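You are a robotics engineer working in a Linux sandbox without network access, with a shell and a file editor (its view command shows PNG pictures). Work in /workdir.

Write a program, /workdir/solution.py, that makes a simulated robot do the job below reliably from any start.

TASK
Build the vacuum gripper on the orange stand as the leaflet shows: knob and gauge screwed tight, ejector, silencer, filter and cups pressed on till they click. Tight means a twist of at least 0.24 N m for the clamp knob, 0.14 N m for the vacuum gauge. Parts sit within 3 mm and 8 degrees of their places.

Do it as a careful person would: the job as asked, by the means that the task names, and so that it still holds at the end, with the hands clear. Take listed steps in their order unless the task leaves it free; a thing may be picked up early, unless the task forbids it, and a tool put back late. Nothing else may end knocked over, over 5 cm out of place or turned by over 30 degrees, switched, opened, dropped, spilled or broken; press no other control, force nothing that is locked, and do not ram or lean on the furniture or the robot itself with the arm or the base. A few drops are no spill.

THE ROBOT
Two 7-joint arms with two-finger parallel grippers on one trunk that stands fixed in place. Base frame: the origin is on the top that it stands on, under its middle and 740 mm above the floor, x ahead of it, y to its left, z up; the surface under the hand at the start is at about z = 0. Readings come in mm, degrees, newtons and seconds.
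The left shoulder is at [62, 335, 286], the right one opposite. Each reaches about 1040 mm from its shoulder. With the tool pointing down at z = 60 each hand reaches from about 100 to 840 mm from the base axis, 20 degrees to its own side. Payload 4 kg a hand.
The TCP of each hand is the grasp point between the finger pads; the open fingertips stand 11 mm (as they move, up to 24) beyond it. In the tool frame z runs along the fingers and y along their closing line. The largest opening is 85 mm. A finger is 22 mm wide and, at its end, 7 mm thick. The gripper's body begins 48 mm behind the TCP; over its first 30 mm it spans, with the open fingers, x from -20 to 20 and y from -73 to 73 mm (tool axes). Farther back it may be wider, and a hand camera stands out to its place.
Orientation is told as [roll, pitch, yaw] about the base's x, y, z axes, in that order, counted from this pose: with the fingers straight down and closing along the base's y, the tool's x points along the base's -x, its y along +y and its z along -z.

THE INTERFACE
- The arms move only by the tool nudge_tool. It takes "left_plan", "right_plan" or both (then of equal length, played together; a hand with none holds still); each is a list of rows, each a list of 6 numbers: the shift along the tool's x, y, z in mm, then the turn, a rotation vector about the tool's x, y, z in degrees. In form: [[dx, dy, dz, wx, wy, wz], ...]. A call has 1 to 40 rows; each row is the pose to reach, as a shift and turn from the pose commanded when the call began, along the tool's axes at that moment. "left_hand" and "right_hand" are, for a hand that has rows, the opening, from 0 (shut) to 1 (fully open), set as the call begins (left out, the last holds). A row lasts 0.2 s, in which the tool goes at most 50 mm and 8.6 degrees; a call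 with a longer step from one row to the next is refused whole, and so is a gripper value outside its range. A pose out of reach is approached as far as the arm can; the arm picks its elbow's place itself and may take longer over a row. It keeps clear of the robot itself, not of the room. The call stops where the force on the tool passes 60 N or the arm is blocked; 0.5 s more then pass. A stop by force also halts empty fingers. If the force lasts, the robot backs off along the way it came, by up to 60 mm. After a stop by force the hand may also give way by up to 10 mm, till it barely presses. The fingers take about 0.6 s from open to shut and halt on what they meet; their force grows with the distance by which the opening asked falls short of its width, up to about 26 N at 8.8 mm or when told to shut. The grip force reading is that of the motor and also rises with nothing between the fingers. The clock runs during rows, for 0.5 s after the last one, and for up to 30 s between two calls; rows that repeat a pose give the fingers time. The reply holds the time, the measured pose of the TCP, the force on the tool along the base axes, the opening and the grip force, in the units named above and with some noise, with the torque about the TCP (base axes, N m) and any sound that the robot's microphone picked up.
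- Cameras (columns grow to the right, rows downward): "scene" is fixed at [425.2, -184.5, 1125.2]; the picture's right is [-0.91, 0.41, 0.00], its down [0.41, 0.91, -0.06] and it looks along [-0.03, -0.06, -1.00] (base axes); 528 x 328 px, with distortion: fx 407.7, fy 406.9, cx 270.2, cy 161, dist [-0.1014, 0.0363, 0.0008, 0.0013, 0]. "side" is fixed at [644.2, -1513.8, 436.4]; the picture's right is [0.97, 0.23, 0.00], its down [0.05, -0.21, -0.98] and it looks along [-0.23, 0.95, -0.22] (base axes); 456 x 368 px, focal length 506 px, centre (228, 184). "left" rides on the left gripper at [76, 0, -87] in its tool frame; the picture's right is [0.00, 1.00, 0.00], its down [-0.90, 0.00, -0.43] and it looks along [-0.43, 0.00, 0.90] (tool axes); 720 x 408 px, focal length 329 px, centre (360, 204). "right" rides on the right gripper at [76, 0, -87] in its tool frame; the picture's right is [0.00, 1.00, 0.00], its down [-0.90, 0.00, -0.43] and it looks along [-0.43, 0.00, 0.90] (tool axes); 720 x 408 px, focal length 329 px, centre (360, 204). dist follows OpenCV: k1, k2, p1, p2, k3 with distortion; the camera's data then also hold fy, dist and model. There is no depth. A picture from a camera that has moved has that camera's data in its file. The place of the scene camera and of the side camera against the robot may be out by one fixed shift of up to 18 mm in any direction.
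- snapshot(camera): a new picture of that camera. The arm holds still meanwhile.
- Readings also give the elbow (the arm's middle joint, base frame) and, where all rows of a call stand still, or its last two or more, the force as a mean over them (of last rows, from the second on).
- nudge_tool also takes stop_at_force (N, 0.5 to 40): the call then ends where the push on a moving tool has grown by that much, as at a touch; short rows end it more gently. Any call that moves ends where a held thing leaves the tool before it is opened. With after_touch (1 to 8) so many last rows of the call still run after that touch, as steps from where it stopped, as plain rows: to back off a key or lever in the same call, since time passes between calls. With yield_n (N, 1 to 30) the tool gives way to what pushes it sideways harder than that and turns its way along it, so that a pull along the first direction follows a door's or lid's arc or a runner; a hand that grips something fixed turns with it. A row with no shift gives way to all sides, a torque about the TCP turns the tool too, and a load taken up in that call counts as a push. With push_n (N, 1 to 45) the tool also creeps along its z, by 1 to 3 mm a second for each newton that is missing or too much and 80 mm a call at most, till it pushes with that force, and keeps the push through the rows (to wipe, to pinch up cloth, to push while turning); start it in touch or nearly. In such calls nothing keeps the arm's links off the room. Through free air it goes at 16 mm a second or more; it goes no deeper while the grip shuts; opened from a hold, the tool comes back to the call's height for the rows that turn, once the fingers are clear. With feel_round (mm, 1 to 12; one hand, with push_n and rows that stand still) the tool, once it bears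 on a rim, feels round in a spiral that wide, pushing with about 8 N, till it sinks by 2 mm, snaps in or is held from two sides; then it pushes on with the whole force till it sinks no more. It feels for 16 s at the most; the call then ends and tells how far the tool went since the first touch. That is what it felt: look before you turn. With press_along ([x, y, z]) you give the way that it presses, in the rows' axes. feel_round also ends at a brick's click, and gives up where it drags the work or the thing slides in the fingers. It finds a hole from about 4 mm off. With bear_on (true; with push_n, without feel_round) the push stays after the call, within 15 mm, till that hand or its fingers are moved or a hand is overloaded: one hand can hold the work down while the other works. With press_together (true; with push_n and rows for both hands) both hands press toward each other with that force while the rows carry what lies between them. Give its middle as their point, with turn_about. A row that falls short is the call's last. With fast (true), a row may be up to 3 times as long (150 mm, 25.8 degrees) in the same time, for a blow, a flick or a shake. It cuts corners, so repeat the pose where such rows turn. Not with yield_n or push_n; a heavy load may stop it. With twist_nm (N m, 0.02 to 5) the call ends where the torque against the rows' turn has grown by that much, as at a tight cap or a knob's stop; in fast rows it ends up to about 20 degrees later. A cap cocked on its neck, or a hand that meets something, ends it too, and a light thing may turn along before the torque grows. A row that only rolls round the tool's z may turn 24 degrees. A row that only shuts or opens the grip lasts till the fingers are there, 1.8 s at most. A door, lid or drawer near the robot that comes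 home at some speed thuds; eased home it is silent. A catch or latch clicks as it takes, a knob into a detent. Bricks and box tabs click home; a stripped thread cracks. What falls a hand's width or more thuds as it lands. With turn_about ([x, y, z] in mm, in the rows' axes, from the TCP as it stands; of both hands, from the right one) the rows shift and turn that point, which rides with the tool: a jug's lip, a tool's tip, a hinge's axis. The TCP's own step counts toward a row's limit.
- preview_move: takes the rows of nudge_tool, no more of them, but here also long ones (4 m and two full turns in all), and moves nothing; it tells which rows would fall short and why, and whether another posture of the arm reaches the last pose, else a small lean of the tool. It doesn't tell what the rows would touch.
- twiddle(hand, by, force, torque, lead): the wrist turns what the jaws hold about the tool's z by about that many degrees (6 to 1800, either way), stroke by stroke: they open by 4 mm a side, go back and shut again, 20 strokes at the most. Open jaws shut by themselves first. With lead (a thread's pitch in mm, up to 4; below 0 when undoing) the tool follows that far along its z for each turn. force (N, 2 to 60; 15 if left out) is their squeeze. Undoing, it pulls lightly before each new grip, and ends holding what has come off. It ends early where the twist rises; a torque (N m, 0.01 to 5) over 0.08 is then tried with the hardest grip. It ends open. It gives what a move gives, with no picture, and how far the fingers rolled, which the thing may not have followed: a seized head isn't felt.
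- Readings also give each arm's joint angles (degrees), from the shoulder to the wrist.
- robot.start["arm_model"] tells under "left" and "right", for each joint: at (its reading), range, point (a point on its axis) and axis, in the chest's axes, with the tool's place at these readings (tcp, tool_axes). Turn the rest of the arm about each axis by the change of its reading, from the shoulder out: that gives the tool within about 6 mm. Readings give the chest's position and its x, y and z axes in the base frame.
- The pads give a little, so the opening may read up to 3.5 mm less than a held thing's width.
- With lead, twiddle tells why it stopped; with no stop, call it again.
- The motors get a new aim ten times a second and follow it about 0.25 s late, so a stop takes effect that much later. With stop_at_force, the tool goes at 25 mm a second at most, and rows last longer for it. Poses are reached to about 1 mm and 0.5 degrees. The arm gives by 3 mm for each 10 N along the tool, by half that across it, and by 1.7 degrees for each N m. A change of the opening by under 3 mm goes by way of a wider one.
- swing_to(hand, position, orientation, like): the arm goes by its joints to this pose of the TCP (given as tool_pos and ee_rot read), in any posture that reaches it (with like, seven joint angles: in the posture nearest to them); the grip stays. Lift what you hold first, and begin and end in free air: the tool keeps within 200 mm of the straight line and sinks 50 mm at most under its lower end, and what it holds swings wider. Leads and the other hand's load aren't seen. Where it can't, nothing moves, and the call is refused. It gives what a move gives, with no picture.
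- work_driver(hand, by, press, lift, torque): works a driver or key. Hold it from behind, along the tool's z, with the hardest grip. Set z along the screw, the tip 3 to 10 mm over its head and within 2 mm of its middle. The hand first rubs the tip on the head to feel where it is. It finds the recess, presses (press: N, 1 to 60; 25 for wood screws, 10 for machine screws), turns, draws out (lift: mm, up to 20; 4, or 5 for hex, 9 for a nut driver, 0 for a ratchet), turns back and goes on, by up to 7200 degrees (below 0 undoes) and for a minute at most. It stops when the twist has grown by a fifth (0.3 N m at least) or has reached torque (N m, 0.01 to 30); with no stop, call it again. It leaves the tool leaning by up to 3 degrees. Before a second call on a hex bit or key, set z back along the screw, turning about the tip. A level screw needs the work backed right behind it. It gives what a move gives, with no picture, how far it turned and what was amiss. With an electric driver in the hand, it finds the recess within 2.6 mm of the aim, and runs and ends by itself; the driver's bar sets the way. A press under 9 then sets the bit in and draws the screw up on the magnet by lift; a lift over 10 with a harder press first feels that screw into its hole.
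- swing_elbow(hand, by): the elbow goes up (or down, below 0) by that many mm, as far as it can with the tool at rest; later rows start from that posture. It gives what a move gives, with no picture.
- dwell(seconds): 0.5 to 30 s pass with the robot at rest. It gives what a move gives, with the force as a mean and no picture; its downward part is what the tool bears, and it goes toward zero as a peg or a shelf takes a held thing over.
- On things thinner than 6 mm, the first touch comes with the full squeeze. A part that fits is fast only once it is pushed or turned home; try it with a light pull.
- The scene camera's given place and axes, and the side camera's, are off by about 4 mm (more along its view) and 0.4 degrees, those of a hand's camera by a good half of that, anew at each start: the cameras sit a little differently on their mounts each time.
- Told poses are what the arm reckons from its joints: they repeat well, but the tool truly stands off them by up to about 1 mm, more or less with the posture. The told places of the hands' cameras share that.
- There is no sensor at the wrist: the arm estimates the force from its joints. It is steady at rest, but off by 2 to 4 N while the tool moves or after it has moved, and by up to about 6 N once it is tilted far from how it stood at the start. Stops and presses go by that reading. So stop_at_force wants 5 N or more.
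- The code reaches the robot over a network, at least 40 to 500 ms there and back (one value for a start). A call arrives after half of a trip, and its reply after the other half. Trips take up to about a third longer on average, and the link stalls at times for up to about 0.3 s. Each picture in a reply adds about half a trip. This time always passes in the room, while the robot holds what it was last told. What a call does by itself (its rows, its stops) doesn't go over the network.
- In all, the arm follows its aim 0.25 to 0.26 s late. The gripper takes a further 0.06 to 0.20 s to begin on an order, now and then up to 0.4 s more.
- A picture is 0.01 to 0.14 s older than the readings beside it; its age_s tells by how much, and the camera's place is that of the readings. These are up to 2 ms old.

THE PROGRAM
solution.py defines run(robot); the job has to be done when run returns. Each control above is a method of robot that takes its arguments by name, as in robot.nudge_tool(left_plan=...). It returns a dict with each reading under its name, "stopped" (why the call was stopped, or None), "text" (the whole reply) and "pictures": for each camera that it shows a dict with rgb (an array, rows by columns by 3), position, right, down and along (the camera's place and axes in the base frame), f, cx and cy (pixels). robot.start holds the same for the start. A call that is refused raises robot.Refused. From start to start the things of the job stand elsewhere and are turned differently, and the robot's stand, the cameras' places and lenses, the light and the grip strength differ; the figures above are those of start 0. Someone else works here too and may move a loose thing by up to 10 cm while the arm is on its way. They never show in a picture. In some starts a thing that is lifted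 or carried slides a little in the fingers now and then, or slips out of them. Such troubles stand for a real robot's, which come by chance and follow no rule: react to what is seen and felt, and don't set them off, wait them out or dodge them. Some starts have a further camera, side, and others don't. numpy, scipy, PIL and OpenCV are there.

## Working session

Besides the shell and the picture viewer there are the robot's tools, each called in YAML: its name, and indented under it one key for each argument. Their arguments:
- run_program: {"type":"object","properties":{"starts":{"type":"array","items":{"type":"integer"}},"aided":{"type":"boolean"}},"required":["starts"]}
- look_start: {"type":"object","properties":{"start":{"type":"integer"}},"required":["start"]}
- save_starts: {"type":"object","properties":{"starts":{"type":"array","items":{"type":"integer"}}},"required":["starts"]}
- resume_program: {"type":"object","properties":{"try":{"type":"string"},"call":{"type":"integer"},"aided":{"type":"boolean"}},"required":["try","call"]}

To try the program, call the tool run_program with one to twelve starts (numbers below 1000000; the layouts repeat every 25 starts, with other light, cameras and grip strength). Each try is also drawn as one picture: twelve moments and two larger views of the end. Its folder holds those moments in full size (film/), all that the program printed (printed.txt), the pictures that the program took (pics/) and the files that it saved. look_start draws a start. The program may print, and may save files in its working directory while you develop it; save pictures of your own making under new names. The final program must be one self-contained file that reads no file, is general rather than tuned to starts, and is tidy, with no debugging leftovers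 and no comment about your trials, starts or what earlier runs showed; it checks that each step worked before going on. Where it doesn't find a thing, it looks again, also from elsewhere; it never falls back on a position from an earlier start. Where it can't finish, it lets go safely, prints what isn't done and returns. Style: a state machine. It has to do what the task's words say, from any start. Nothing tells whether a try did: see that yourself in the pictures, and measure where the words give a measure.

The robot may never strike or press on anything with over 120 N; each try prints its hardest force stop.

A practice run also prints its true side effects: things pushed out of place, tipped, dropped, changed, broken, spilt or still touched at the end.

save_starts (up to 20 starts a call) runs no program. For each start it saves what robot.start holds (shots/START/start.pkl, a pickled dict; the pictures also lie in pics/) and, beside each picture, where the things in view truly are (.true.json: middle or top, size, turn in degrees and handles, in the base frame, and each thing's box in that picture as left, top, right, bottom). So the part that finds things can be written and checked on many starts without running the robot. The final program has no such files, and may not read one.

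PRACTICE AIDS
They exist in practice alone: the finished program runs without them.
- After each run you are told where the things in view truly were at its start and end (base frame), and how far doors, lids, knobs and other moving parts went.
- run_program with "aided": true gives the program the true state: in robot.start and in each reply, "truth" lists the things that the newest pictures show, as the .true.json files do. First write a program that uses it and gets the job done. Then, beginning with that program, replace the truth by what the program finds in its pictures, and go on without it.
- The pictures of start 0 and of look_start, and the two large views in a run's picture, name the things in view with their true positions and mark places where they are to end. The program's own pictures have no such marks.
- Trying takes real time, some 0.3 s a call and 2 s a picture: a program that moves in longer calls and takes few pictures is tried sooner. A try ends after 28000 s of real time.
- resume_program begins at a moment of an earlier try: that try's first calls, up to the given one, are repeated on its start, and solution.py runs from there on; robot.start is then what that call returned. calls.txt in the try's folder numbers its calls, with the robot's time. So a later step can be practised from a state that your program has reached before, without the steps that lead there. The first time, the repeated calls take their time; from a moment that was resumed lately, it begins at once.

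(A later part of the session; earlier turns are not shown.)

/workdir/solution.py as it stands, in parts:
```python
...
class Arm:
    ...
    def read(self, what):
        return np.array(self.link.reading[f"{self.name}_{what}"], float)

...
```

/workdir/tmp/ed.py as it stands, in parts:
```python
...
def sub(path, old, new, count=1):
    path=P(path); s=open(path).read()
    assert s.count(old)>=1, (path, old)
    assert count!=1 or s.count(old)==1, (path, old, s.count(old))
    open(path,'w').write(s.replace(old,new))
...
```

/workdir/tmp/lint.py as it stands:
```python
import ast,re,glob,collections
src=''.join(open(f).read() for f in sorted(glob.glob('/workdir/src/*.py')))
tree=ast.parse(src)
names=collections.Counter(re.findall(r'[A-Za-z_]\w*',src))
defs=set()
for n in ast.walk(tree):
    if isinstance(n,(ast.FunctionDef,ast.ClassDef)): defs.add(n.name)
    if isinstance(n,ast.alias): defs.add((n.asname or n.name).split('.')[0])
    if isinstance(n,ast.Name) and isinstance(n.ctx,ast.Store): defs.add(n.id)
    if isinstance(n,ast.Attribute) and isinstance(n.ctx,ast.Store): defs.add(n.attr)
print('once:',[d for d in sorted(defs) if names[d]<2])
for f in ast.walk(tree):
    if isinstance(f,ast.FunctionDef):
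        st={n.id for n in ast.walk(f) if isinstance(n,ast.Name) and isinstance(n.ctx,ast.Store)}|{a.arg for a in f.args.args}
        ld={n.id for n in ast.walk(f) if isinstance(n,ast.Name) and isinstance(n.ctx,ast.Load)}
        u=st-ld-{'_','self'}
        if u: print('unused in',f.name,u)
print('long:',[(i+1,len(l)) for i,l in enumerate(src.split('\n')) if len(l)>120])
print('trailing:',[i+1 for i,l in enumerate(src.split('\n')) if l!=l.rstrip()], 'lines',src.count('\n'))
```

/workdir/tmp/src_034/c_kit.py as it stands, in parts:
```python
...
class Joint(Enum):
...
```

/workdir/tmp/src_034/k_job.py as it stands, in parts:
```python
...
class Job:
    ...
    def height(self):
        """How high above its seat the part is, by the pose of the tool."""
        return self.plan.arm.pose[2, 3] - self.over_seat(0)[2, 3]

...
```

```bash
cd /workdir/tmp && for s in "031_start1001 89" "031_start1005 63" "031_start1011 69"; do set -- $s; grep -n -A22 "picture $2 " ../runs/$1/log.txt | cut -c1-230; echo; done
```

```text
731: 474 picture 89 left align
732- 475 t=1304/1.8 nudge l  p=[ 255.1 -162.1  154.3] r=[  0.1   0.1 119.7] F=[-0.3  0.1  2.1] w=17.6  
733-   hold [ 1.   0.  -0.2 -0.   0.3  0. ] seat [ 254.9 -161.6   63.8] -90.5
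734-== insert (step 11, call 475, real 1542)
735- 476 t=1306/2.7 nudge l {'stop_at_force': 8.0} p=[ 255.5 -162.8  147.1] r=[  0.1   0.1 119.7] F=[ 0.3 -1.1  0.8] w=17.6  stopped in row 5 (left hand): the force on the tool changed by as much as was asked; the commanded pose n
736- 477 picture 90 left insert
737- 478 t=1307/1.7 nudge l {'left_hand': 0.34} p=[ 255.6 -162.8  147.4] r=[  0.1   0.2 119.7] F=[ 0.1 -0.9  0.4] w=29.7  
738-   height 42.819374945967226 clicked False
739-== verify (step 11, call 478, real 1548)
740- 479 t=1309/1.7 nudge l  p=[ 255.2 -162.3  178.6] r=[  0.1   0.2 119.7] F=[-0.5 -0.1 -1.7] w=29.7  
741- 480 t=1310/1.2 nudge l {'left_hand': 0.66} p=[ 255.2 -162.3  178.5] r=[  0.1   0.2 119.7] F=[-0.4 -0.5 -1.4] w=56.3  
742- 481 picture 91 left verify
743-   measure stem sleeve share 0.81 height -1.1
744-   PRINT The stem sleeve is on.
745-== choose (step 12, call 481, real 1553)
746-   plan right cup[ 339 -672   13]q0.88 slant 0 open 46 gap 10 -> step cpu 0.4
747-== approach (step 12, call 481, real 1553)
748- 482 t=1314/3.7 swing l  p=[408.  189.1 130.6] r=[  0.    0.2 163.2] F=[-0.3 -2.2  0.3] w=56.3 [ 23.  23.   2. 115.  -1.  42.  -4.] 
749- 483 t=1319/3.6 swing l  p=[148.8 574.4 479.8] r=[   0.1   -0.1 -110.2] F=[ 0.3 -0.2  0.7] w=56.3 [-68.  -6.   2.  80.   0. 106.   0.] 
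750- 484 t=1320/0.9 nudge r {'right_hand': 0.66} p=[ 148.9 -574.2  480.1] r=[  0.1   0.  110.2] F=[ 0.3 -1.4 -0.1] w=56.1  
751- 485 t=1325/3.1 swing r  p=[ 338.8 -671.9   92.7] r=[  0.1  -0.2 105.1] F=[-0.7 -0.3  1.1] w=56.1 [-51.  34.   0. 105.  -0.  42. -24.] 
752- 486 t=1326/0.8 nudge r  p=[ 338.9 -672.1   93.1] r=[  0.   -0.2 105.1] F=[0.  0.1 0.6] w=56.1  
753- 487 picture 92 right approach

550: 347 picture 63 left align
551- 348 t=967/1.4 nudge l  p=[304.8 -13.3 154.3] r=[  0.    0.1 120. ] F=[ 0.6 -1.8  2.2] w=18.0  
552-   hold [ 0.9 -0.  -0.2 -0.   0.3 -0. ] seat [304.4 -12.6  63.9] -90.1
553-== insert (step 11, call 348, real 1207)
554- 349 t=969/1.6 nudge l {'stop_at_force': 8.0} p=[304.8 -13.2 147.5] r=[  0.    0.1 120. ] F=[2.1 0.7 1.3] w=18.0  stopped in row 5 (left hand): the force on the tool changed by as much as was asked; the commanded pose now lies
555- 350 picture 64 left insert
556- 351 t=970/1.4 nudge l {'left_hand': 0.34} p=[304.8 -13.2 147.7] r=[  0.    0.1 120. ] F=[2.  1.  1.4] w=28.8  
557-   height 42.94093597174708 clicked False
558-== verify (step 11, call 351, real 1211)
559- 352 t=972/1.3 nudge l  p=[305.3 -14.  178.3] r=[  0.    0.2 120. ] F=[1.8 1.4 0.4] w=28.8  
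560- 353 t=973/0.7 nudge l {'left_hand': 0.66} p=[305.3 -14.  178.2] r=[  0.    0.2 120. ] F=[1.2 1.1 0.5] w=55.5  
561- 354 picture 65 left verify
562-   measure stem sleeve share 0.84 height 0.2
563-   PRINT The stem sleeve is on.
564-== choose (step 12, call 354, real 1214)
565-   plan left cup[231  40  13]q0.92 slant 0 open 46 gap 10 -> step cpu 0.4
566-== approach (step 12, call 354, real 1214)
567- 355 t=976/1.5 swing l  p=[230.7  40.1  93. ] r=[  0.   -0.3 107.2] F=[2.4 0.  2.2] w=56.0 [ 58.  24.  -2. 124.   1.  32.  12.] 
568- 356 t=977/0.7 nudge l  p=[230.9  39.8  93.2] r=[  0.   -0.3 107.3] F=[2.8 0.  2.7] w=56.0  
569- 357 picture 66 left approach
570-== choose (step 12, call 357, real 1218)
571-   plan left cup[229  41  13]q0.92 slant 0 open 46 gap 10 -> step cpu 0.5
572-== grasp (step 12, call 357, real 1218)

602: 389 picture 69 left align
603- 390 t=1046/1.5 nudge l  p=[349.6 -62.9 154.4] r=[-0.3  0.4 60. ] F=[-1.3  0.4 -0.6] w=16.8  
604-   hold [ 0.6  0.  -0.2 -0.   0.4 -0. ] seat [350.4 -62.2  64.1] -90.1
605-== insert (step 10, call 390, real 1273)
606- 391 t=1048/2.1 nudge l {'stop_at_force': 8.0} p=[350.2 -62.6 148.1] r=[-0.3  0.3 60. ] F=[-1.1  0.9 -1.1] w=16.8  stopped in row 5 (left hand): the force on the tool changed by as much as was asked; the commanded pose now lie
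607- 392 picture 70 left insert
608- 393 t=1050/1.6 nudge l {'left_hand': 0.34} p=[350.2 -62.6 148. ] r=[-0.2  0.3 60. ] F=[-1.1  0.5 -1. ] w=29.5  
609-   height 43.48190890641101 clicked False
610-== verify (step 10, call 393, real 1278)
611- 394 t=1051/1.1 nudge l  p=[349.9 -62.4 178.5] r=[-0.3  0.4 60. ] F=[-1.2  0.7 -0.2] w=29.5  
612- 395 t=1052/0.9 nudge l {'left_hand': 0.66} p=[350.1 -62.5 178.3] r=[ 0.   0.5 59.9] F=[-1.5  0.2  0.5] w=56.9  
613- 396 picture 71 left verify
614-   measure stem sleeve share 0.85 height -0.8
615-   PRINT The stem sleeve is on.
616-== choose (step 11, call 396, real 1281)
617-   plan left sleeve[410 -38  18]q0.79 slant 0 open 32 gap 10 -> step cpu 0.2
618-== approach (step 11, call 396, real 1281)
619- 397 t=1054/1.1 swing l  p=[409.7 -38.1 152. ] r=[ 0.2  0.  59.9] F=[-0.8  0.8 -1.4] w=56.9 [46. 35. -0. 87.  0. 58. 74.] 
620- 398 t=1056/1.0 nudge l  p=[409.6 -37.7 102.3] r=[ 0.1 -0.1 59.9] F=[-2.3  1.8 -0.3] w=56.9  
621- 399 picture 72 left approach
622-== choose (step 11, call 399, real 1284)
623-   plan left sleeve[409 -38  18]q0.86 slant 0 open 32 gap 10 -> step cpu 0.2
624-== grasp (step 11, call 399, real 1285)
```

```bash
cd /workdir/tmp && cat ed.py && python3 - <<'E'
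from ed import sub
sub('k_job','''        return self.height() > step.entry - (2.2 if step.joint is Joint.SCREWED else 5) and not self.link.clicked
''','''        margin = 2.2 if step.joint is Joint.SCREWED else max(5, step.entry / 4)
        return self.height() > step.entry - margin and not self.link.clicked
''')
E
python3 lint.py; cd ..; cat src/b_shapes.py src/d_hand.py src/e_chain.py
```

```text
def P(path): return path if '.' in path else f'/workdir/src/{path}.py'
def sub(path, old, new, count=1):
    path=P(path); s=open(path).read()
    assert s.count(old)>=1, (path, old)
    assert count!=1 or s.count(old)==1, (path, old, s.count(old))
    open(path,'w').write(s.replace(old,new))
def between(path, a, b, new):
    path=P(path); s=open(path).read(); i=s.index(a); j=s.index(b,i) if b else len(s)
    open(path,'w').write(s[:i]+new+s[j:])
once: ['align', 'approach', 'choose', 'insert', 'press', 'recover', 'retake', 'screw', 'search', 'set_down', 'survey', 'verify']
long: []
trailing: [] lines 2195
# ---------------------------------------------------------------- shapes

TABLE, WOOD, ORANGE, RED, BLUE, GREEN, BRASS, BLACK, WHITE, SHINY = range(10)

# A round solid has the radius a at z0 and b at z1; a box has the half sizes a and b.
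# edges names those that show in a picture: b(ottom), t(op), s(ides).
Solid = namedtuple("Solid", "round x y z0 z1 a b paint edges")


def drum(z0, z1, radius, paint, top=None, x=0.0, y=0.0, edges="bts"):
    return Solid(True, x, y, z0, z1, radius, radius if top is None else top, paint, edges)


def box(z0, z1, half_x, half_y, paint, x=0.0, y=0.0, edges="bts"):
    return Solid(False, x, y, z0, z1, half_x, half_y, paint, edges)


def hole(z, radius, x=0.0, y=0.0):
    return drum(z - 0.05, z + 0.05, radius, BLACK, x=x, y=y, edges="t")


def pin(z0, z1, radius, paint, x=0.0, y=0.0):
    return [drum(z0, z1 - 1, radius, paint, x=x, y=y, edges="bs"),
            drum(z1 - 1, z1, radius, paint, radius - 1, x, y, "t")]


def line(start, end, count=None):
    """Points along a line, each followed by the line's direction."""
    start, end = np.array(start, float), np.array(end, float)
    count = count or int(np.clip(np.linalg.norm(end - start) / 2, 3, 30))
    part = (np.arange(count)[:, None] + 0.5) / count
    return np.c_[start + part * (end - start), np.tile(unit(end - start), (count, 1))]


def slab(origin, rays, low, high):
    first, second = (low - origin) / rays, (high - origin) / rays
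    return np.minimum(first, second), np.maximum(first, second)


class Shape:
    """A rigid thing, made of boxes and round solids that stand along its z."""

    def __init__(self, solids, lines=()):
        self.solids = solids
        self.lines = list(lines)
        self.height = max(s.z1 for s in solids)
        spans = np.array([(max(s.a, s.b),) * 2 if s.round else (s.a, s.b) for s in solids])
        places = np.array([(s.x, s.y) for s in solids])
        low = np.r_[(places - spans).min(0), min(s.z0 for s in solids)]
        high = np.r_[(places + spans).max(0), self.height]
        self.middle, self.half = (low + high) / 2, (high - low) / 2
        self.reach = float(np.linalg.norm(self.half))

    @cached_property
    def fixed_edges(self):
        found = list(self.lines)
        for s in self.solids:
            corners = [(s.x + i * s.a, s.y + j * s.b) for i, j in ((1, 1), (-1, 1), (-1, -1), (1, -1))]
            for name, z, radius in (("b", s.z0, s.a), ("t", s.z1, s.b)):
                if name in s.edges and s.round:
                    angles = np.linspace(0, 2 * np.pi, int(np.clip(4 * radius, 16, 80)), endpoint=False)
                    cos, sin = np.cos(angles), np.sin(angles)
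                    found.append(np.c_[s.x + radius * cos, s.y + radius * sin, z + 0 * cos, -sin, cos, 0 * cos])
                elif name in s.edges:
                    found += [line((*corners[i - 1], z), (*corners[i], z)) for i in range(4)]
            if "s" in s.edges and not s.round:
                found += [line((*corner, s.z0), (*corner, s.z1)) for corner in corners]
        return found

    def depth_along(self, direction):
        """How far the shape reaches from its origin in that direction."""
        x, y, z = direction
        return max(s.x * x + s.y * y + height * z
                   + (radius * math.hypot(x, y) if s.round else s.a * abs(x) + s.b * abs(y))
                   for s in self.solids for height, radius in ((s.z0, s.a), (s.z1, s.b)))

    @cached_property
    def balls(self):
        """Balls (x, y, z, radius) that about fill the shape."""
        def spaced(low, high, radius):
            count = max(1, math.ceil((high - low) / radius) - 1)
            return np.linspace(low + radius, high - radius, count)

        found = []
        for s in self.solids:
            half_x, half_y = (max(s.a, s.b),) * 2 if s.round else (s.a, s.b)
            radius = min(half_x, half_y, (s.z1 - s.z0) / 2)
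            if radius > 1:
                places = grid(spaced(-half_x, half_x, radius), spaced(-half_y, half_y, radius),
                              spaced(s.z0, s.z1, radius))
                if s.round:
                    out = np.linalg.norm(places[:, :2], axis=1, keepdims=True)
                    places[:, :2] *= np.minimum(1, (half_x - radius) / np.maximum(out, 1e-6))
                found.append(np.c_[places + (s.x, s.y, 0), np.full(len(places), radius)])
        return np.vstack(found)

    def edges(self, eye):
        """Edge points and their directions, with the round solids' outlines as the eye sees them."""
        found = list(self.fixed_edges)
        for s in self.solids:
            offset = complex(eye[0] - s.x, eye[1] - s.y)
            radius = s.a + (s.b - s.a) * (eye[2] - s.z0) / (s.z1 - s.z0)
            if s.round and "s" in s.edges and abs(radius) < abs(offset):
                for side in (1, -1):
                    angle = np.angle(offset) + side * math.acos(radius / abs(offset))
                    cos, sin = math.cos(angle), math.sin(angle)
                    found.append(line((s.x + s.a * cos, s.y + s.a * sin, s.z0),
                                      (s.x + s.b * cos, s.y + s.b * sin, s.z1)))
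        return np.vstack(found)

    def cast(self, eye, rays):
        """How far each ray gets before it meets the shape, and the paint that it meets."""
        depth, paint = np.full(len(rays), np.inf), np.full(len(rays), TABLE)
        dx, dy, dz = np.where(np.abs(rays) < 1e-9, 1e-9, rays).T
        for s in self.solids:
            x, y = eye[0] - s.x, eye[1] - s.y
            near, far = slab(eye[2], dz, s.z0, s.z1)
            if s.round:
                slope = (s.b - s.a) / (s.z1 - s.z0)
                radius, growth = s.a + slope * (eye[2] - s.z0), slope * dz
                a = dx * dx + dy * dy - growth * growth + 1e-12
                b = x * dx + y * dy - radius * growth
                c = x * x + y * y - radius * radius
                square = b * b - a * c
                flank = (-b - np.sqrt(np.abs(square))) / a
                on_cap = (a * near + 2 * b) * near + c < 0
                near = np.where(on_cap, near, np.where((square > 0) & (flank > near), flank, np.inf))
            else:
                for origin, along, half in ((x, dx, s.a), (y, dy, s.b)):
                    low, high = slab(origin, along, -half, half)
                    near, far = np.maximum(near, low), np.minimum(far, high)
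            hit = (near < far) & (near > 0) & (near < depth)
            depth[hit], paint[hit] = near[hit], s.paint
        return depth, paint

    def distance(self, points):
        """Distance of each point from the shape, below zero inside it."""
        best = np.full(len(points), np.inf)
        for s in self.solids:
            x, y = points[:, 0] - s.x, points[:, 1] - s.y
            over = np.maximum(s.z0 - points[:, 2], points[:, 2] - s.z1)
            if s.round:
                gaps = np.array([np.hypot(x, y) - np.interp(points[:, 2], (s.z0, s.z1), (s.a, s.b)), over])
            else:
                gaps = np.array([np.abs(x) - s.a, np.abs(y) - s.b, over])
            best = np.minimum(best, np.linalg.norm(np.maximum(gaps, 0), axis=0) + np.minimum(gaps.max(0), 0))
        return best


@dataclass(eq=False)
class Body:
    """A shape at a pose."""
    shape: Shape
    pose: np.ndarray

    @property
    def middle(self):
        return carry(self.pose, self.shape.middle)

    def cast(self, eye, rays):
        return self.shape.cast(carry(inverse(self.pose), eye), rays @ self.pose[:3, :3])

    def distance(self, points):
        return self.shape.distance(carry(inverse(self.pose), points))

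    def balls(self):
        return carry_balls(self.pose, self.shape.balls)


def carry_balls(pose, balls):
    return np.c_[carry(pose, balls[:, :3]), balls[:, 3]]


def clearance(balls, bodies, enough=30.0):
    """The narrowest gap between the balls and the bodies, as far as it is less than enough."""
    for body in bodies:
        near = balls[np.linalg.norm(balls[:, :3] - body.middle, axis=1) - balls[:, 3] < body.shape.reach + enough]
        if len(near):
            enough = min(enough, float((body.distance(near[:, :3]) - near[:, 3]).min()))
    return enough


def cast_all(bodies, eye, rays):
    """How far each ray gets before it meets one of the bodies, and the paint that it meets."""
    depth, paint = np.full(len(rays), np.inf), np.full(len(rays), TABLE)
    for body in bodies:
        offset = body.middle - eye
        near = np.flatnonzero(offset @ offset - np.maximum(rays @ offset, 0) ** 2 < body.shape.reach ** 2)
        if len(near):
            far, colour = body.cast(eye, rays[near])
            first = far < depth[near]
            depth[near[first]], paint[near[first]] = far[first], colour[first]
    return depth, paint


# ---------------------------------------------------------------- the hand, in tool axes

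FULL_OPENING = 85.0
LENS = shift(75.7, 0, -87.6) @ turn(y=-25.48) @ turn(z=90)
DOWNWARD = turn(y=180)


def tip_length(opening):
    """How far the fingertips stand beyond the TCP; the fingers swing on links."""
    return math.sqrt(56.21 ** 2 - (opening / 2 - 5.87) ** 2) - 31.93


def pad_shape(opening):
    """The two pads, with those of their edges that show in the hand's picture."""
    tip, gap = tip_length(opening), opening / 2
    solids, lines = [], []
    for side in (1, -1):
        solids.append(box(tip - 35, tip - 2, 9, 2, SHINY, y=side * (gap + 3.5), edges=""))
        for start, end, count in (((5, 0.33, 0), (-6, 0.33, 0), 12),
                                  ((-11.1, 0.33, -6), (-11.1, 0.33, -35), 20),
                                  ((10.3, 1.5, -2.3), (10.3, 6, -2.3), 12),
                                  ((11.1, 6.9, -6), (11.1, 6.9, -35), 16),
                                  ((11.1, 1.76, -6), (11.1, 1.76, -35), 16),
                                  ((11.1, 3, -37.5), (11.1, 6.3, -37.5), 10)):
            lines.append(line(*[(x, side * (gap + y), tip + z) for x, y, z in (start, end)], count))
    return Shape(solids, lines)


def finger_shape(opening):
    """What the fingers and their links hide from the hand's camera."""
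    tip, gap = tip_length(opening), opening / 2
    solids = [box(-90, tip - 55, 24, 72, SHINY)]
    for side in (1, -1):
        solids += [box(tip - 38, tip + 0.5, 11.7, 3.8, SHINY, y=side * (gap + 3.5)),
                   box(tip - 42, tip - 9, 9, 4, SHINY, y=side * (gap + 10)),
                   box(tip - 62, tip - 36, 16, 16, SHINY, y=side * (gap + 17))]
    return Shape(solids)


@cache
def hand_balls(opening):
    """Balls (x, y, z, radius) that fill the hand: fingers, links, body, camera and wrist."""
    tip, gap = tip_length(opening), opening / 2
    balls = [(0, 0, z, 46) for z in (-125, -165, -205, -245)]
    balls += [(82, 0, -100, 27), (52, 0, -112, 22), (-50, 0, -110, 26), (58, 0, -172, 30)]
    for side in (1, -1):
        balls += [(x, side * (gap + 3.7), tip - z, 3.7) for x in (-7.3, 0, 7.3) for z in (3.7, 10, 17, 24, 31)]
        balls += [(x, side * (gap + 7.5), tip - z, 6) for x in (-4, 4) for z in (15, 24, 33)]
        balls += [(x, side * (gap + 10), tip - 47, 10) for x in (-10, 10)]
        balls += [(0, side * (gap + 19), tip - 50, 14), (0, side * (0.6 * gap + 31), tip / 2 - 62, 16),
                  (0, side * (0.2 * gap + 48), -80, 16), (0, side * 20, -70, 22), (0, side * 22, -95, 30)]
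    return np.array(balls, float)


WHOLE_HAND = Shape([drum(-310, -95, 52, SHINY), box(-100, 25, 26, 75, SHINY), box(-200, -70, 55, 32, SHINY, x=58)])


# ---------------------------------------------------------------- kinematics


class Chain:
    """The joints of one arm. Its postures keep the elbow above the line from shoulder to wrist."""

    def __init__(self, model, chest):
        self.limits = np.array(model["range"], float)
        self.points = carry(chest, model["point"])
        self.axes = unit(np.array(model["axis"], float) @ chest[:3, :3].T)
        self.tool = chest @ frame(np.array(model["tool_axes"], float).T, model["tcp"])
        self.points, self.axes, self.tool = self.forward(-np.array(model["at"], float))
        self.signs = np.sign(self.axes.sum(1))
        self.shoulder = np.r_[self.points[0, :2], self.points[1, 2]]
        self.sideways = self.points[5, 1] - self.shoulder[1]
        self.upper, self.fore, self.hand = np.diff([*self.points[[1, 3, 5], 2], self.tool[2, 3]])

    def forward(self, joints):
        """The joints' places and axes, and the pose of the tool."""
        moved, points, axes = np.eye(4), [], []
        for point, axis, angle in zip(self.points, self.axes, joints):
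            points.append(carry(moved, point))
            axes.append(moved[:3, :3] @ axis)
            rotation = turn(*axis * angle)[:3, :3]
            moved = moved @ frame(rotation, point - rotation @ point)
        return np.array(points), np.array(axes), moved @ self.tool

    def solve(self, pose):
        """Joint angles for a pose of the tool, or None where it is out of reach."""
        x, y, height = carry(pose, (0, 0, -self.hand)) - self.shoulder
        out = math.sqrt(max(x * x + y * y - self.sideways ** 2, 0))
        cosine = (out ** 2 + height ** 2 - self.upper ** 2 - self.fore ** 2) / (2 * self.upper * self.fore)
        if abs(cosine) >= 1:
            return None
        bend = math.acos(cosine)
        bearing = math.degrees(math.atan2(y, x) - math.atan2(self.sideways, out))
        lift = math.atan2(out, height) - math.atan2(self.fore * math.sin(bend), self.upper + self.fore * cosine)
        lift, bend = math.degrees(lift), math.degrees(bend)
        rest = (turn(z=bearing) @ turn(y=lift + bend))[:3, :3].T @ pose[:3, :3] @ self.tool[:3, :3].T
        twist = (heading(rest[:, 2]) + 90) % 180 - 90
        rest = turn(z=-twist)[:3, :3] @ rest
        nod, roll = heading((rest[2, 2], rest[0, 2])), heading((rest[1, 1], rest[1, 0]))
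        return self.signs * wrap(np.array([bearing, lift, 0, bend, twist, nod, roll]))

    def slack(self, joints):
        """How far the tightest joint is from its limit."""
        if joints is None:
            return -math.inf
        return float(np.minimum(joints - self.limits[:, 0], self.limits[:, 1] - joints).min())
```

```bash
cd /workdir && cat src/f_sight.py
```

```text
# ---------------------------------------------------------------- pictures

RING = 4.0  # how far round a thing the picture has to show something else


def ramp(values, low, high):
    """Runs from -1 at low to 1 at high."""
    return np.clip((values - low) * (2 / (high - low)) - 1, -1, 1)


def tones(colours):
    """Lightness, and red and blue against green, from the logarithms of colours."""
    return colours.mean(-1), colours[..., 0] - colours[..., 1], colours[..., 2] - colours[..., 1]


class View:
    """A picture of a hand camera. Its hiders are the robot's own parts that stood in front of it."""

    def __init__(self, picture, pose, hiders=()):
        self.rgb = picture["rgb"]
        self.size = np.array(self.rgb.shape[1::-1])
        self.focal, self.centre = picture["f"], np.array([picture["cx"], picture["cy"]], float)
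        self.pose, self.hiders = pose, list(hiders)
        self.tool = self.paints = self.cover = self.ground = None

    @cached_property
    def image(self):
        return cv2.GaussianBlur(self.rgb.astype(np.float32), (0, 0), 0.6)

    @property
    def eye(self):
        return self.pose[:3, 3]

    def project(self, points):
        local = (points - self.eye) @ self.pose[:3, :3]
        return self.centre + self.focal * local[..., :2] / np.maximum(local[..., 2:], 1.0)

    def rays(self, pixels):
        flat = (np.asarray(pixels, float) - self.centre) / self.focal
        return unit(np.concatenate([flat, np.ones_like(flat[..., :1])], -1) @ self.pose[:3, :3].T)

    def contains(self, pixels, border=3):
        return ((pixels > border) & (pixels < self.size - 1 - border)).all(-1)

    def shows(self, points, hiders=()):
        """Which points are in the picture with nothing in front of them."""
        shown = self.contains(self.project(points))
        offsets = points[shown] - self.eye
        depth, _ = cast_all([*self.hiders, *hiders], self.eye, unit(offsets))
        shown[shown] = depth > np.linalg.norm(offsets, axis=1) - 0.7
        return shown

    def table_colour(self):
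        """The logarithm of the colour that prevails on the table right in front of the robot."""
        points = grid(np.arange(100, 400, 6), np.arange(-400, 400, 6), [0.0])
        columns, rows = self.project(points[self.shows(points)]).astype(int).T
        colours = np.log(self.image[rows, columns] + 6)
        return np.median(colours - colours[:, 1:2], axis=0) + np.median(colours[:, 1])

    def judge_paints(self, table_colour):
        """Rates each pixel from -1 to 1 for each paint, by its colour against the table around it."""
        colours = np.log(self.image + 6) - table_colour.astype(np.float32)
        coarse = cv2.resize(colours, tuple(self.size // 6), interpolation=cv2.INTER_AREA)
        local = np.zeros_like(coarse)
        for width in (40, 10):
            light, red, blue = tones(coarse - local)
            plain = ((np.hypot(red, blue) < 0.07) & (np.abs(light) < 0.2 + width / 80)).astype(np.float32)
            total = cv2.GaussianBlur(coarse * plain[..., None], (0, 0), width) + 0.02 * local
            local = total / (cv2.GaussianBlur(plain, (0, 0), width)[..., None] + 0.02)
        light, red, blue = tones(colours - cv2.resize(local, tuple(self.size)))
        rules = {
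            TABLE: (ramp(np.hypot(red, blue) + 0.1 * np.minimum(light, 0), 0.11, 0.05), ramp(light, -0.9, -0.6)),
            WOOD: (ramp(red, 0.05, 0.13), ramp(red, 0.45, 0.33), ramp(blue + red, -0.25, -0.12), ramp(blue, 0, -0.06)),
            ORANGE: (ramp(red, 0.28, 0.42), ramp(blue + red, -0.1, 0.1), 0.4 + 0.6 * ramp(blue + red, 0.72, 0.58)),
            RED: (ramp(red, 0.3, 0.5), ramp(blue + red, 0.1, 0.3), 0.5 + 0.5 * ramp(blue + red, 0.45, 0.62)),
            BLUE: (ramp(blue, 0.27, 0.42), ramp(light, -1.1, -0.8)),
            GREEN: (ramp(red, -0.15, -0.3), ramp(blue, 0.15, 0)),
            BRASS: (ramp(blue + red, -0.12, -0.28), ramp(red, -0.2, -0.05)),
            BLACK: (ramp(light - 2 * np.clip(blue, 0, 0.15), -0.6, -0.9), ramp(red, 0.35, 0.2), ramp(blue, -0.4, -0.2)),
            WHITE: (ramp(blue - red + 0.2 * np.maximum(light, 0), 0.06, 0.14), ramp(light, -0.75, -0.45),
                    ramp(np.abs(blue), 0.33, 0.25), ramp(np.abs(red), 0.25, 0.17)),
            SHINY: (0 * light,)}
        self.paints = np.stack([np.min(rules[paint], axis=0) for paint in sorted(rules)]).astype(np.float32)

    def window(self, body, margin=0.0):
        """The corners of a box of pixels round the body."""
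        corners = body.shape.middle + (body.shape.half + margin) * grid(*[(-1, 1)] * 3)
        pixels = self.project(carry(body.pose, corners))
        return pixels.min(0), pixels.max(0)

    def expect(self, bodies):
        """Notes for every other pixel how far off these bodies or the hiders are, and their paint."""
        self.cover = np.full(self.size[::-1] // 2, np.inf, np.float32)
        self.ground = np.full(self.size[::-1] // 2, TABLE, np.uint8)
        for body in [*self.hiders, *bodies]:
            self.expect_also(body)

    def expect_also(self, body):
        low, high = (np.clip(corner / 2 + edge, 0, self.size // 2).astype(int)
                     for corner, edge in zip(self.window(body), (0, 1)))
        columns, rows = grid(np.arange(low[0], high[0]), np.arange(low[1], high[1])).T
        depth, paint = body.cast(self.eye, self.rays(2 * np.c_[columns, rows] + 0.5))
        first = depth < self.cover[rows, columns]
        self.cover[rows[first], columns[first]], self.ground[rows[first], columns[first]] = depth[first], paint[first]

    def gains(self, pixels, paint, depth):
        """How much better than the expected paints the pixels fit this one, and the most that they could."""
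        columns, rows = np.moveaxis(np.clip(pixels + 0.5, 0, self.size - 1).astype(int), -1, 0)
        ground = self.ground[rows // 2, columns // 2]
        counts = self.contains(pixels, 1) & (self.cover[rows // 2, columns // 2] > depth) & (ground != paint)
        gain = (self.paints[paint, rows, columns] - self.paints[ground, rows, columns]) / 2
        return gain * counts, np.where((ground == SHINY) | (paint == SHINY), 0.5, 1.0) * counts

    def rate(self, body, offsets, samples):
        """Per offset of the body, for its own pixels and for those round it: gain, weight in sight, whole weight."""
        sums = np.zeros((len(offsets), 2, 3))
        low, high = self.window(body, RING)
        distance = np.linalg.norm(body.middle - self.eye)
        if (high < 0).any() or (low > self.size).any() or (high - low).max() > 3 * self.size[0]:
            return sums
        step = max(1.0, math.sqrt(np.prod(high - low)) / samples)
        axes = [np.arange(a, b, step) for a, b in zip(low.round(), high)]
        pixels = grid(*axes)
        rays = self.rays(pixels)
        depth, paint = body.cast(self.eye, rays)
        weight = np.where(paint == SHINY, 0.4, 1.0)
        white = paint == WHITE
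        if white.any():
            facing_up = body.distance(self.eye + rays[white] * depth[white, None] + 0.5 * UP) / 0.5
            weight[white] = np.clip(2 * facing_up - 0.4, 0.1, 1)
        width = 2 * max(1, round(RING * self.focal / distance / step)) + 1
        spread = cv2.dilate(paint.astype(np.uint8).reshape(len(axes[0]), -1), np.ones((width, width), np.uint8)).ravel()
        moves = self.project(body.middle + offsets)[:, None] - self.project(body.middle)
        own, ring = paint > 0, (paint == 0) & (spread > 0)
        gain, most = self.gains(pixels[own] + moves, paint[own], depth[own] - 1)
        sums[:, 0] = np.c_[gain @ weight[own], most @ weight[own], np.full(len(offsets), weight[own].sum())]
        gain, most = self.gains(pixels[ring] + moves, spread[ring], distance - body.shape.half.min())
        sums[:, 1] = np.c_[-gain.sum(1), most.sum(1), np.full(len(offsets), ring.sum())]
        return sums * step ** 2

    def strange_edges(self):
        """From 0 to 1 for each pixel: how near it is to an edge that lies where none is expected."""
        slope = cv2.morphologyEx(self.image, cv2.MORPH_GRADIENT, np.ones((3, 3))).max(-1)
        steps = cv2.morphologyEx(np.minimum(self.cover, 1e4) + 50 * self.ground.astype(np.float32), cv2.MORPH_GRADIENT,
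                                 np.ones((3, 3)))
        plain = cv2.resize(((steps < 8) & (self.ground != SHINY)).astype(np.float32), tuple(self.size))
        return cv2.GaussianBlur(plain * np.clip((slope - 8) / 20, 0, 1), (0, 0), 1)

    def nearest_edges(self, pixels, normals, reach):
        """How far along each normal the picture has an edge, and how much that edge counts."""
        steps = np.arange(-reach - 1, reach + 1.01, 0.5)
        profile = 0
        for aside in (-1, 0, 1):
            places = pixels + aside * normals[:, ::-1] * (1, -1)
            places = (places[:, None] + normals[:, None] * steps[:, None]).astype(np.float32)
            profile += cv2.remap(self.image, places, None, cv2.INTER_CUBIC, borderMode=cv2.BORDER_REPLICATE) / 3
        slope = np.linalg.norm(profile[:, 2:] - profile[:, :-2], axis=2)
        before, peak, after, steps = slope[:, :-2], slope[:, 1:-1], slope[:, 2:], steps[2:-2]
        merit = ((peak >= after) & (peak > before)) * np.sqrt(peak) * np.exp(-0.5 * (steps / reach) ** 2)
        best = np.arange(len(pixels)), merit.argmax(1)
        bend = np.minimum(before[best] - 2 * peak[best] + after[best], -1e-6)
        offsets = steps[best[1]] + np.clip(0.25 * (before[best] - after[best]) / bend, -0.5, 0.5)
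        return offsets, np.clip((peak[best] - 3) / 15, 0, 1) * (merit[best] > 0)


def edge_equations(view, bodies, hiders, anchor, reach):
    """Per visible edge point: its pixels per step of the anchor, its offset and its weight."""
    edges = []
    for body in bodies:
        found = body.shape.edges(carry(inverse(body.pose), view.eye))
        edges.append(np.c_[carry(body.pose, found[:, :3]), found[:, 3:] @ body.pose[:3, :3].T])
    edges = np.vstack(edges)
    points, directions = np.hsplit(edges[view.shows(edges[:, :3], [*bodies, *hiders])], 2)
    if not len(points):
        return np.zeros((0, 8))
    pixels = view.project(points)
    normals = unit(view.project(points + 0.1 * directions) - pixels)[:, ::-1] * (1, -1)
    axes = anchor[:3, :3].T
    moves = [*axes, *(np.radians(np.cross(axis, points - anchor[:3, 3])) for axis in axes)]
    rates = [((view.project(points + 0.01 * move) - pixels) * normals).sum(1) * 100 for move in moves]
    return np.column_stack([*rates, *view.nearest_edges(pixels, normals, reach)])


def fit_edges(views, bodies, spread, reaches, hiders=(), anchor=None):
    """Moves the bodies as one till their edges lie on those in the views.

    The spread tells how far they may be expected to shift and turn, in the anchor's axes.
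    Returns the move, as a pose to put in front of theirs, and the share of the edges that were found.
    """
    anchor = bodies[0].pose if anchor is None else anchor
    stiffness = np.diag(1 / np.maximum(spread, 1e-3) ** 2)
    total, move, share = np.zeros(6), np.eye(4), 0.0
    for reach in reaches:
        moved = [Body(body.shape, move @ body.pose) for body in bodies]
        rows = np.vstack([edge_equations(view, moved, hiders, move @ anchor, reach) for view in views])
        if len(rows) < 8:
            return move, 0.0
        rates, offsets, weights = rows[:, :6], rows[:, 6], rows[:, 7]
        step = np.zeros(6)
        for _ in range(8):
            trust = weights / (1 + (4 * (rates @ step - offsets) / reach) ** 2)
            step = np.linalg.solve(rates.T @ (trust[:, None] * rates) + stiffness,
                                   rates.T @ (trust * offsets) - stiffness @ total)
        total += step
        move = anchor @ shift(*total[:3]) @ turn(*total[3:]) @ inverse(anchor)
        share = float(np.mean(np.sqrt(weights) * (np.abs(rates @ step - offsets) < 0.8)))
    return move, share


def calibrate_lens(pictures):
    """The camera's true pose in the tool's axes, from where the open fingers show in its pictures."""
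    views, pads, fits = [View(picture, LENS) for picture in pictures], pad_shape(FULL_OPENING), []
    for offset in grid((0, -4, 4), (0, -4, 4), (0, -6, 6)):
        guess = LENS @ shift(*offset) @ inverse(LENS)
        move, share = fit_edges(views, [Body(pads, guess)], (2.5, 2.5, 5, 0.2, 0.2, 0.2), (12, 8, 6, 4, 3, 2, 2, 1.5),
                                anchor=guess @ LENS)
        fits.append((share - 0.03 * bool(fits), inverse(move @ guess) @ LENS))
    return max(fits, key=lambda fit: fit[0])[1]
```

```bash
cd /workdir && cat src/j_plan.py
```

```text
# ---------------------------------------------------------------- planning

LOOK_RISE = 62.0   # the hand looks at a part from this far off its grasp
HOVER = 9.0        # and at a pin with the part this high above it
LIFT = 12.0        # a part is first lifted straight up by this much, off any peg
OVER = turn(z=180)
ENDWISE = None     # in place of slants: a lying part is taken by its two ends
RIGHTING = {0: [0], LYING: [40, 50], INVERTED: [130, 140]}   # the slants of the holds that go on from each tilt


@dataclass(eq=False)
class Plan:
    """One trip of a part: to its step of the leaflet or, with no step, to another place on the table."""
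    arm: Arm
    part: Thing
    start: np.ndarray   # the part's pose, rolled to suit the hold
    hold: np.ndarray    # the tool's pose in the part's axes
    back: np.ndarray    # the direction from which the hand comes
    width: float        # of the part between the fingers
    opening: float
    tilt: float         # of the part when it is put down
    gap: float          # round the hand at the grasp
    cost: float
    goal: np.ndarray = None
    step: Step = None

    @property
    def grasp(self):
        return self.start @ self.hold

    def short_of_grasp(self, distance):
        return shift(*self.back * distance) @ self.grasp


def settled(kind, pose):
    """The thing as it will come to rest when it is let go at this pose, just over the table."""
    tilt = min(kind.tilts, key=lambda tilt: abs(tilt - tilt_of(pose)))
    return Thing.at(kind, resting(kind, carry(pose, kind.shape.middle), heading(pose[:, 1]) - 90, tilt))


def bears(body, part):
    """Whether the body is the plate or the frame with the part lying on it, so that the fingertips may come close."""
    return (body.shape in (PLATE.shape, FRAME.shape) and part.middle[2] > body.pose[2, 3] + 12
            and clearance(part.balls(), [body]) < 2)


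def wide_opening(kind):
    """The opening for a look at a part, which keeps the fingers out of the picture."""
    return min(max(kind.width + 20, 56), FULL_OPENING)


def tip_height(tool, opening):
    return carry(tool, grid((-11, 11), (-opening / 2 - 7, opening / 2 + 7), [tip_length(opening)]))[:, 2].min()


def straight_hold(kind):
    return shift(z=kind.tip + tip_length(kind.width)) @ DOWNWARD


@cache
def slanted_hold(kind, grip, slant, tilts):
    """The best hold on this grip, at a slant to the part's axis, whose tips clear the table at these tilts, or None."""
    if slant == 0:
        return straight_hold(kind)
    tips = grid(np.arange(-12.0, 13), [0.0], np.arange(-4, kind.shape.height + 5))
    across, _, upward = turn(y=slant)[:3, :3].T
    pad = carry(turn(y=slant), grid(np.arange(-11, 12, 2), [grip.width / 2], np.arange(-1, 30, 2)))
    clear = kind.shape.distance((tips[:, None] + pad).reshape(-1, 3)).reshape(len(tips), -1).min(1) > -0.6
    for tilt in tilts:
        up = turn(y=tilt)[:3, 2]
        clear &= tips @ up - 11 * abs(across @ up) > (-3 if kind is WASHER else 1.6) - kind.shape.depth_along(-up)
    band = grid([0.0], [0.0], np.linspace(grip.low, grip.high, 12)) - tips[:, None]
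    depth = np.minimum(band @ upward, 11 - np.abs(band @ across))
    contact = clear * (np.clip(depth / 3, 0, 1) + np.clip(depth / 100, 0, 1)).mean(1)
    if contact.max() * (grip.high - grip.low) < 2.5:
        return None
    return shift(*tips[contact.argmax()]) @ turn(y=slant) @ DOWNWARD @ shift(z=-tip_length(grip.width))


def ways_to_hold(part, slants):
    """Yields the part's pose (any that looks the same), a hold on it, its width there and its next tilt."""
    kind, tilt = part.kind, tilt_of(part.pose)
    lying = 45 < tilt < 135
    rolls = [0] if lying else np.arange(0, 360, 360 / (kind.sides or 24))
    poses = [part.pose]
    if kind is SLEEVE and lying:
        poses.append(part.pose @ shift(z=kind.shape.height) @ turn(x=180))
    for slant in (slant for slant in slants if abs(slant - tilt) < 53):
        goal = 0 if slant <= 50 else LYING if slant <= 140 else INVERTED
        tilts = round(tilt) * (tilt > 45), goal
        holds = ((slanted_hold(kind, grip, slant, tilts), grip.width) for grip in kind.grips)
        for hold, width in [pair for pair in holds if pair[0] is not None][:1]:
            for pose, roll, side in itertools.product(poses, rolls, (hold, hold @ OVER) if slant % 180 else (hold,)):
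                if kind.sides:
                    yield pose, turn(z=roll) @ side, width, goal
                else:
                    yield pose @ turn(z=roll), side, width, goal


def endwise_holds(part):
    """Yields the like for a lying part that is taken by its two ends, with the hand leaning to either side."""
    kind, length = part.kind, part.shape.height
    level = part.pose[2, 3] - part.shape.depth_along(-part.pose[2, :3])
    pose = resting(kind, part.middle, heading(part.pose[:, 1]) - 90, LYING, level)
    radius = pose[2, 3] - level
    for roll in (0, 15, -15, 30, -30, 45, -45) if 45 < tilt_of(part.pose) < 135 else ():
        depth = min(radius / 2, (radius - 1.5 - 11 * abs(math.sin(math.radians(roll)))) / math.cos(math.radians(roll)))
        hold = shift(tip_length(length) - depth, 0, length / 2) @ turn(y=-90) @ turn(z=90)
        for side in (hold, hold @ OVER) if depth > -1 else ():
            yield pose @ turn(z=roll), side, length, LYING


class Planner:
    """Chooses grasps, and places for the parts, that the arms can reach without touching anything else."""

    def __init__(self, arms, world):
        self.arms, self.world = arms, world
        self.parking = {}
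        self.failures = []

    def other(self, arm):
        return self.arms[arm is self.arms[0]]

    def choose_parking(self):
        """For each arm, the pose farthest to its side that keeps clear of the wall."""
        for arm in self.arms:
            poses = [arm.beside_shoulder(outward, 260, 480) for outward in (70, 40, 10, -20, -50)]
            hand = hand_balls(FULL_OPENING)
            self.parking[arm] = max(poses, key=lambda pose: clearance(carry_balls(pose, hand), self.world.room, 50))

    def obstacles(self, arm, without=None, steps=0):
        """All that the arm has to keep clear of, with the other arm parked and at least so many steps done."""
        other = self.other(arm)
        return [*self.world.bodies(without), *self.world.assembly(steps)[self.world.done:],
                *other.bodies(other.chain.solve(self.parking[other]))]

    def blame(self, arm, tool):
        """How often this pose of the tool, or one that is only rolled from it, has led to trouble."""
        ways = [difference(pose, tool) for culprit, pose in self.failures if culprit is arm]
        return sum(1.0 if abs(way[5]) < 35 else 0.4 for way in ways if np.linalg.norm(way[:5]) < 15)

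    def leeway(self, arm, tool, opening, obstacles, way=LOOK_RISE * UP, far_opening=None):
        """The gap round the hand as it comes to the pose from so far off; below zero where it can't."""
        joints = [arm.chain.solve(pose) for pose in (tool, shift(*way) @ tool)]
        if min(map(arm.chain.slack, joints)) < 5 or tip_height(tool, opening) < 0.4 or self.blame(arm, tool) >= 2:
            return -1.0
        hand, offsets = hand_balls(opening), np.linspace(LIFT * UP, way, 4, endpoint=False)
        balls = [arm.balls(joints[0], hand), arm.balls(joints[1], hand_balls(far_opening or opening)),
                 *(carry_balls(shift(*offset) @ tool, hand) for offset in offsets)]
        bulky = balls[0][balls[0][:, 3] > 12]
        slabs = [body for body in obstacles if body in self.world.furniture]
        balls = np.vstack(balls)
        return min(clearance(balls, [body for body in obstacles if body not in slabs], 12) - 1.5,
                   2 * clearance(balls, slabs, 6) - 1, (clearance(balls, self.world.trunk, 40) - 8) / 3,
                   (bulky[:, 2] - bulky[:, 3]).min() - 6)

    def effort(self, arm, tool):
        """A small cost for a long way from where the arm is, and a large one for a pose that failed before."""
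        way = difference(arm.aim, tool)
        cost = min(np.linalg.norm(way[:2]) / 60, 2) + min(np.linalg.norm(way[3:]) / 20, 1)
        cost += np.abs(arm.chain.solve(tool) - arm.read("joint angles")).max() / 100
        cost += max(15 - arm.chain.slack(arm.chain.solve(tool)), 0) / 3
        return cost + 12 * self.blame(arm, tool)

    def grasps(self, part, slants, arms=None, steps=0):
        """Yields the ways to pick the part up."""
        for arm in arms or self.arms:
            obstacles = [Body(body.shape, lifted(body.pose, -3)) if bears(body, part) else body
                         for body in self.obstacles(arm, part, steps)]
            for pose, hold, width, tilt in endwise_holds(part) if slants is ENDWISE else ways_to_hold(part, slants):
                tool = pose @ hold
                if not arm.reaches(tool) or clearance(carry_balls(tool, hand_balls(width + 14)), [part]) < 3:
                    continue
                lean, far_opening = angle_between(tool[:3, 2], -UP), wide_opening(part.kind)
                for play in (14, 8):
                    gap, back = self.leeway(arm, tool, width + play, obstacles, LOOK_RISE * UP, far_opening), UP
                    if gap < 6 and lean > 20:
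                        aslant = self.leeway(arm, tool, width + play, obstacles, -LOOK_RISE * tool[:3, 2], far_opening)
                        gap, back = (aslant, -tool[:3, 2]) if aslant > gap + 0.5 else (gap, UP)
                    if gap > (2 if play > 8 else 0):
                        gap = gap if play > 8 else min(gap, 2)
                        outlook = arm.outlook(shift(*LOOK_RISE * back) @ tool)
                        cost = self.effort(arm, tool) - gap + (14 - play) / 2 + lean / 10 - 10 * part.quality
                        cost += 8 * (not outlook.shows(part.middle[None], obstacles)[0])
                        yield Plan(arm, part, pose, hold, back, width, width + play, tilt, gap, cost)
                        break

    def mounting(self, arm, step, hold):
        """The best pose to bring a part that is held like this home in, or None."""
        seat, obstacles = self.world.seat(step), self.obstacles(arm, steps=LEAFLET.index(step))
        options = []
        for yaw in [0] if step.kind.sides else range(0, 360, 15):
            tool = seat @ turn(z=yaw) @ hold
            gap = self.leeway(arm, lifted(tool, 2), step.kind.width + 10, obstacles, (step.entry + HOVER) * UP)
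            if gap > 0:
                outside = apart(carry(tool, LENS[:3, 3]), self.world.stand.middle) / 40
                options.append((self.effort(arm, tool) + outside - gap, yaw))
        return seat @ turn(z=min(options)[1]) if options else None

    def mount(self, parts, step, steps=0, arms=None):
        """Yields the plans that take one of the parts straight to its step, best first."""
        plans = [plan for part in parts if tilt_of(part.pose) < 45 for plan in self.grasps(part, [0], arms, steps)]
        goals = {}
        for plan in sorted(plans, key=lambda plan: plan.cost):
            key = plan.arm, plan.hold.tobytes()
            if key not in goals:
                goals[key] = self.mounting(plan.arm, step, plan.hold)
            if goals[key] is not None:
                yield replace(plan, goal=goals[key], step=step)

    def free_place(self, plan, avoid=()):
        """A pose on the open table, far from what is to be avoided, from which the plan's part can go on, or None."""
        kind, world, steps = plan.part.kind, self.world, len(LEAFLET)
        obstacles = self.obstacles(plan.arm, plan.part, steps)
        places = grid(np.arange(110.0, 600, 20), np.arange(-600.0, 600, 20), [25.0])
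        free = np.min([body.distance(places + height * UP) for body in obstacles for height in (-20, 30)], axis=0)
        free = np.min([free, *(body.distance(places) - 35 for body in avoid)], axis=0)
        free = np.minimum(free - kind.shape.half[:2].min(), world.inland(places) - 90)
        costs = np.linalg.norm(places - plan.part.middle, axis=1) + np.linalg.norm(places - world.stand.middle, axis=1)
        costs -= 5 * np.minimum(free, 60)
        step = next(step for step in LEAFLET[world.done:] if step.kind is kind)
        mounters = [arm for arm in self.arms if kind.sides or self.mounting(arm, step, straight_hold(kind)) is not None]
        best, easiest = None, 0.0
        for place in places[free > 24][np.argsort(costs[free > 24])][:200]:
            for yaw in heading(plan.start[:, 1]) - 90 + np.array([0, 30, -30, 60, -60, 90, -90, 135, -135, 180]):
                goal = resting(kind, place, yaw, plan.tilt)
                there = settled(kind, goal)
                goal = lifted(goal, max(0.5 - tip_height(goal @ plan.hold, plan.width), 0))
                tool = goal @ plan.hold
                if (self.leeway(plan.arm, tool, plan.opening, obstacles) > 5 and self.effort(plan.arm, tool) < 12
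                        and clearance(there.balls(), obstacles) > 18):
                    for later in (self.grasps(there, RIGHTING[plan.tilt], None, steps) if plan.tilt
                                  else self.mount([there], step, steps, mounters)):
                        ease = min(later.gap / 8, later.arm.chain.slack(later.arm.chain.solve(later.grasp)) / 20)
                        if ease >= 1:
                            return goal
                        if ease > easiest:
                            best, easiest = goal, ease
                    if not plan.tilt and not kind.sides:
                        break
        return best

    def move(self, part, avoid=()):
        """A plan that puts the part on the open table: upright, a stage nearer to that or, at the least, as it is."""
        for slants in ([0], [15, 30, 40, 50], [130, 140], [90, 70, 110], [180, 165, 150], ENDWISE):
            tried = set()
            for plan in sorted(self.grasps(part, slants), key=lambda plan: plan.cost):
                key = plan.arm, round(tilt_of(plan.hold)), plan.hold[2, 0] > 0
                if key not in tried:
                    tried.add(key)
                    plan.goal = self.free_place(plan, avoid)
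                    if plan.goal is not None:
                        return plan
        return None

    def in_the_way(self, part):
        """Whether the part would hinder the plate or the frame, or be hard to get at once they are on."""
        if part.kind.sides or apart(part.middle, self.world.stand.middle) > 230:
            return False
        if clearance(part.balls(), self.world.assembly(2)) < 22:
            return True
        steps = max(index for index, step in enumerate(LEAFLET) if step.kind is part.kind)
        slants = RIGHTING[LYING * round(tilt_of(part.pose) / LYING)]
        now, later = (max((plan.gap for plan in self.grasps(part, slants, steps=n)), default=-1) for n in (0, steps))
        return later < 6 and (later < 0 or later < now - 0.5)

    def next_plan(self):
        """What to carry next: a part that is in the way, the next step's part, or one that hinders its grasp."""
        world, step = self.world, LEAFLET[self.world.done]
        if step.kind in (PLATE, FRAME):
            nearest = sorted(world.loose, key=lambda part: min(apart(part.middle, arm.aim[:2, 3]) for arm in self.arms))
            plan = next(filter(None, map(self.move, filter(self.in_the_way, nearest))), None)
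            if plan:
                return plan
        parts = [part for part in world.loose if part.kind is step.kind]
        crowded = [*parts, Thing.at(step.kind, world.seat(step))] if parts else []
        neighbours = [other for other in world.loose
                      if other not in parts and clearance(other.balls(), crowded, 50) < 50]
        plans = itertools.chain(self.mount(parts, step), map(self.move, parts),
                                (self.move(other, crowded) for other in neighbours))
        return next(filter(None, plans), None)

    def lookouts(self, region, height, views):
        """Yields arms and poses to look from, till the views, which the caller adds to, show the region well."""
        (x, y), radius = region
        spacing = min(radius / 7, 35)
        cells = grid(np.arange(x - radius, x + radius, spacing), np.arange(y - radius, y + radius, spacing), [16.0])
        reach = np.min([np.linalg.norm(cells - arm.chain.shoulder, axis=1) for arm in self.arms], axis=0)
        fixed = [*self.world.room, *self.world.furniture, *self.world.assembly(self.world.done)]
        open_cells = np.min([body.distance(cells) for body in fixed], axis=0) > 5
        cells = cells[(np.linalg.norm(cells[:, :2] - (x, y), axis=1) < radius) & (reach < 790) & (cells[:, 0] > -40)
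                      & open_cells & (carry(inverse(self.world.leaflet), cells)[:, 1] < 193)]

        def sight(view):
            near = np.clip(2.6 - np.linalg.norm(cells - view.eye, axis=1) / (0.65 * (height + 87)), 0, 1)
            return near * view.shows(cells, fixed)

        options, stride = [], min(radius, 150)
        for arm in self.arms:
            obstacles = self.obstacles(arm)
            for px, py, yaw in grid(np.arange(130, 600, stride), np.arange(-570, 600, stride), range(0, 360, 45)):
                pose = shift(px, py, height) @ turn(z=yaw) @ DOWNWARD
                if (apart((px, py), (x, y)) < radius + 60 and arm.reaches(pose, 12) and clearance(
                        arm.balls(arm.chain.solve(pose), hand_balls(FULL_OPENING)), obstacles, 40) >= 40):
                    options.append((arm, pose, sight(arm.outlook(pose))))
        for _ in range(10):
            seen = sum(map(sight, views), np.zeros(len(cells)))
            need = np.clip(1.7 - seen, 0, None) * np.where(self.world.inland(cells) > 0, 1, np.clip(0.5 - seen, 0, 1))
            gains = [np.minimum(need, adds) @ need / (1 + self.effort(arm, pose) / 8) for arm, pose, adds in options]
            if max(gains, default=0) < 0.008 * len(cells) + 1:
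                return
            yield options.pop(int(np.argmax(gains)))[:2]
```

```bash
cd /workdir && cat src/*.py > solution.py && cp -r src tmp/src_035 && python3 -c "import ast;ast.parse(open('solution.py').read())" && grep -nE "open\(|pickle|import os|DBG|truth|/workdir" solution.py; wc -l solution.py; md5sum solution.py
```

```text
2195 solution.py
2717cc4495bf522c64fc12046dfaac71  solution.py
```

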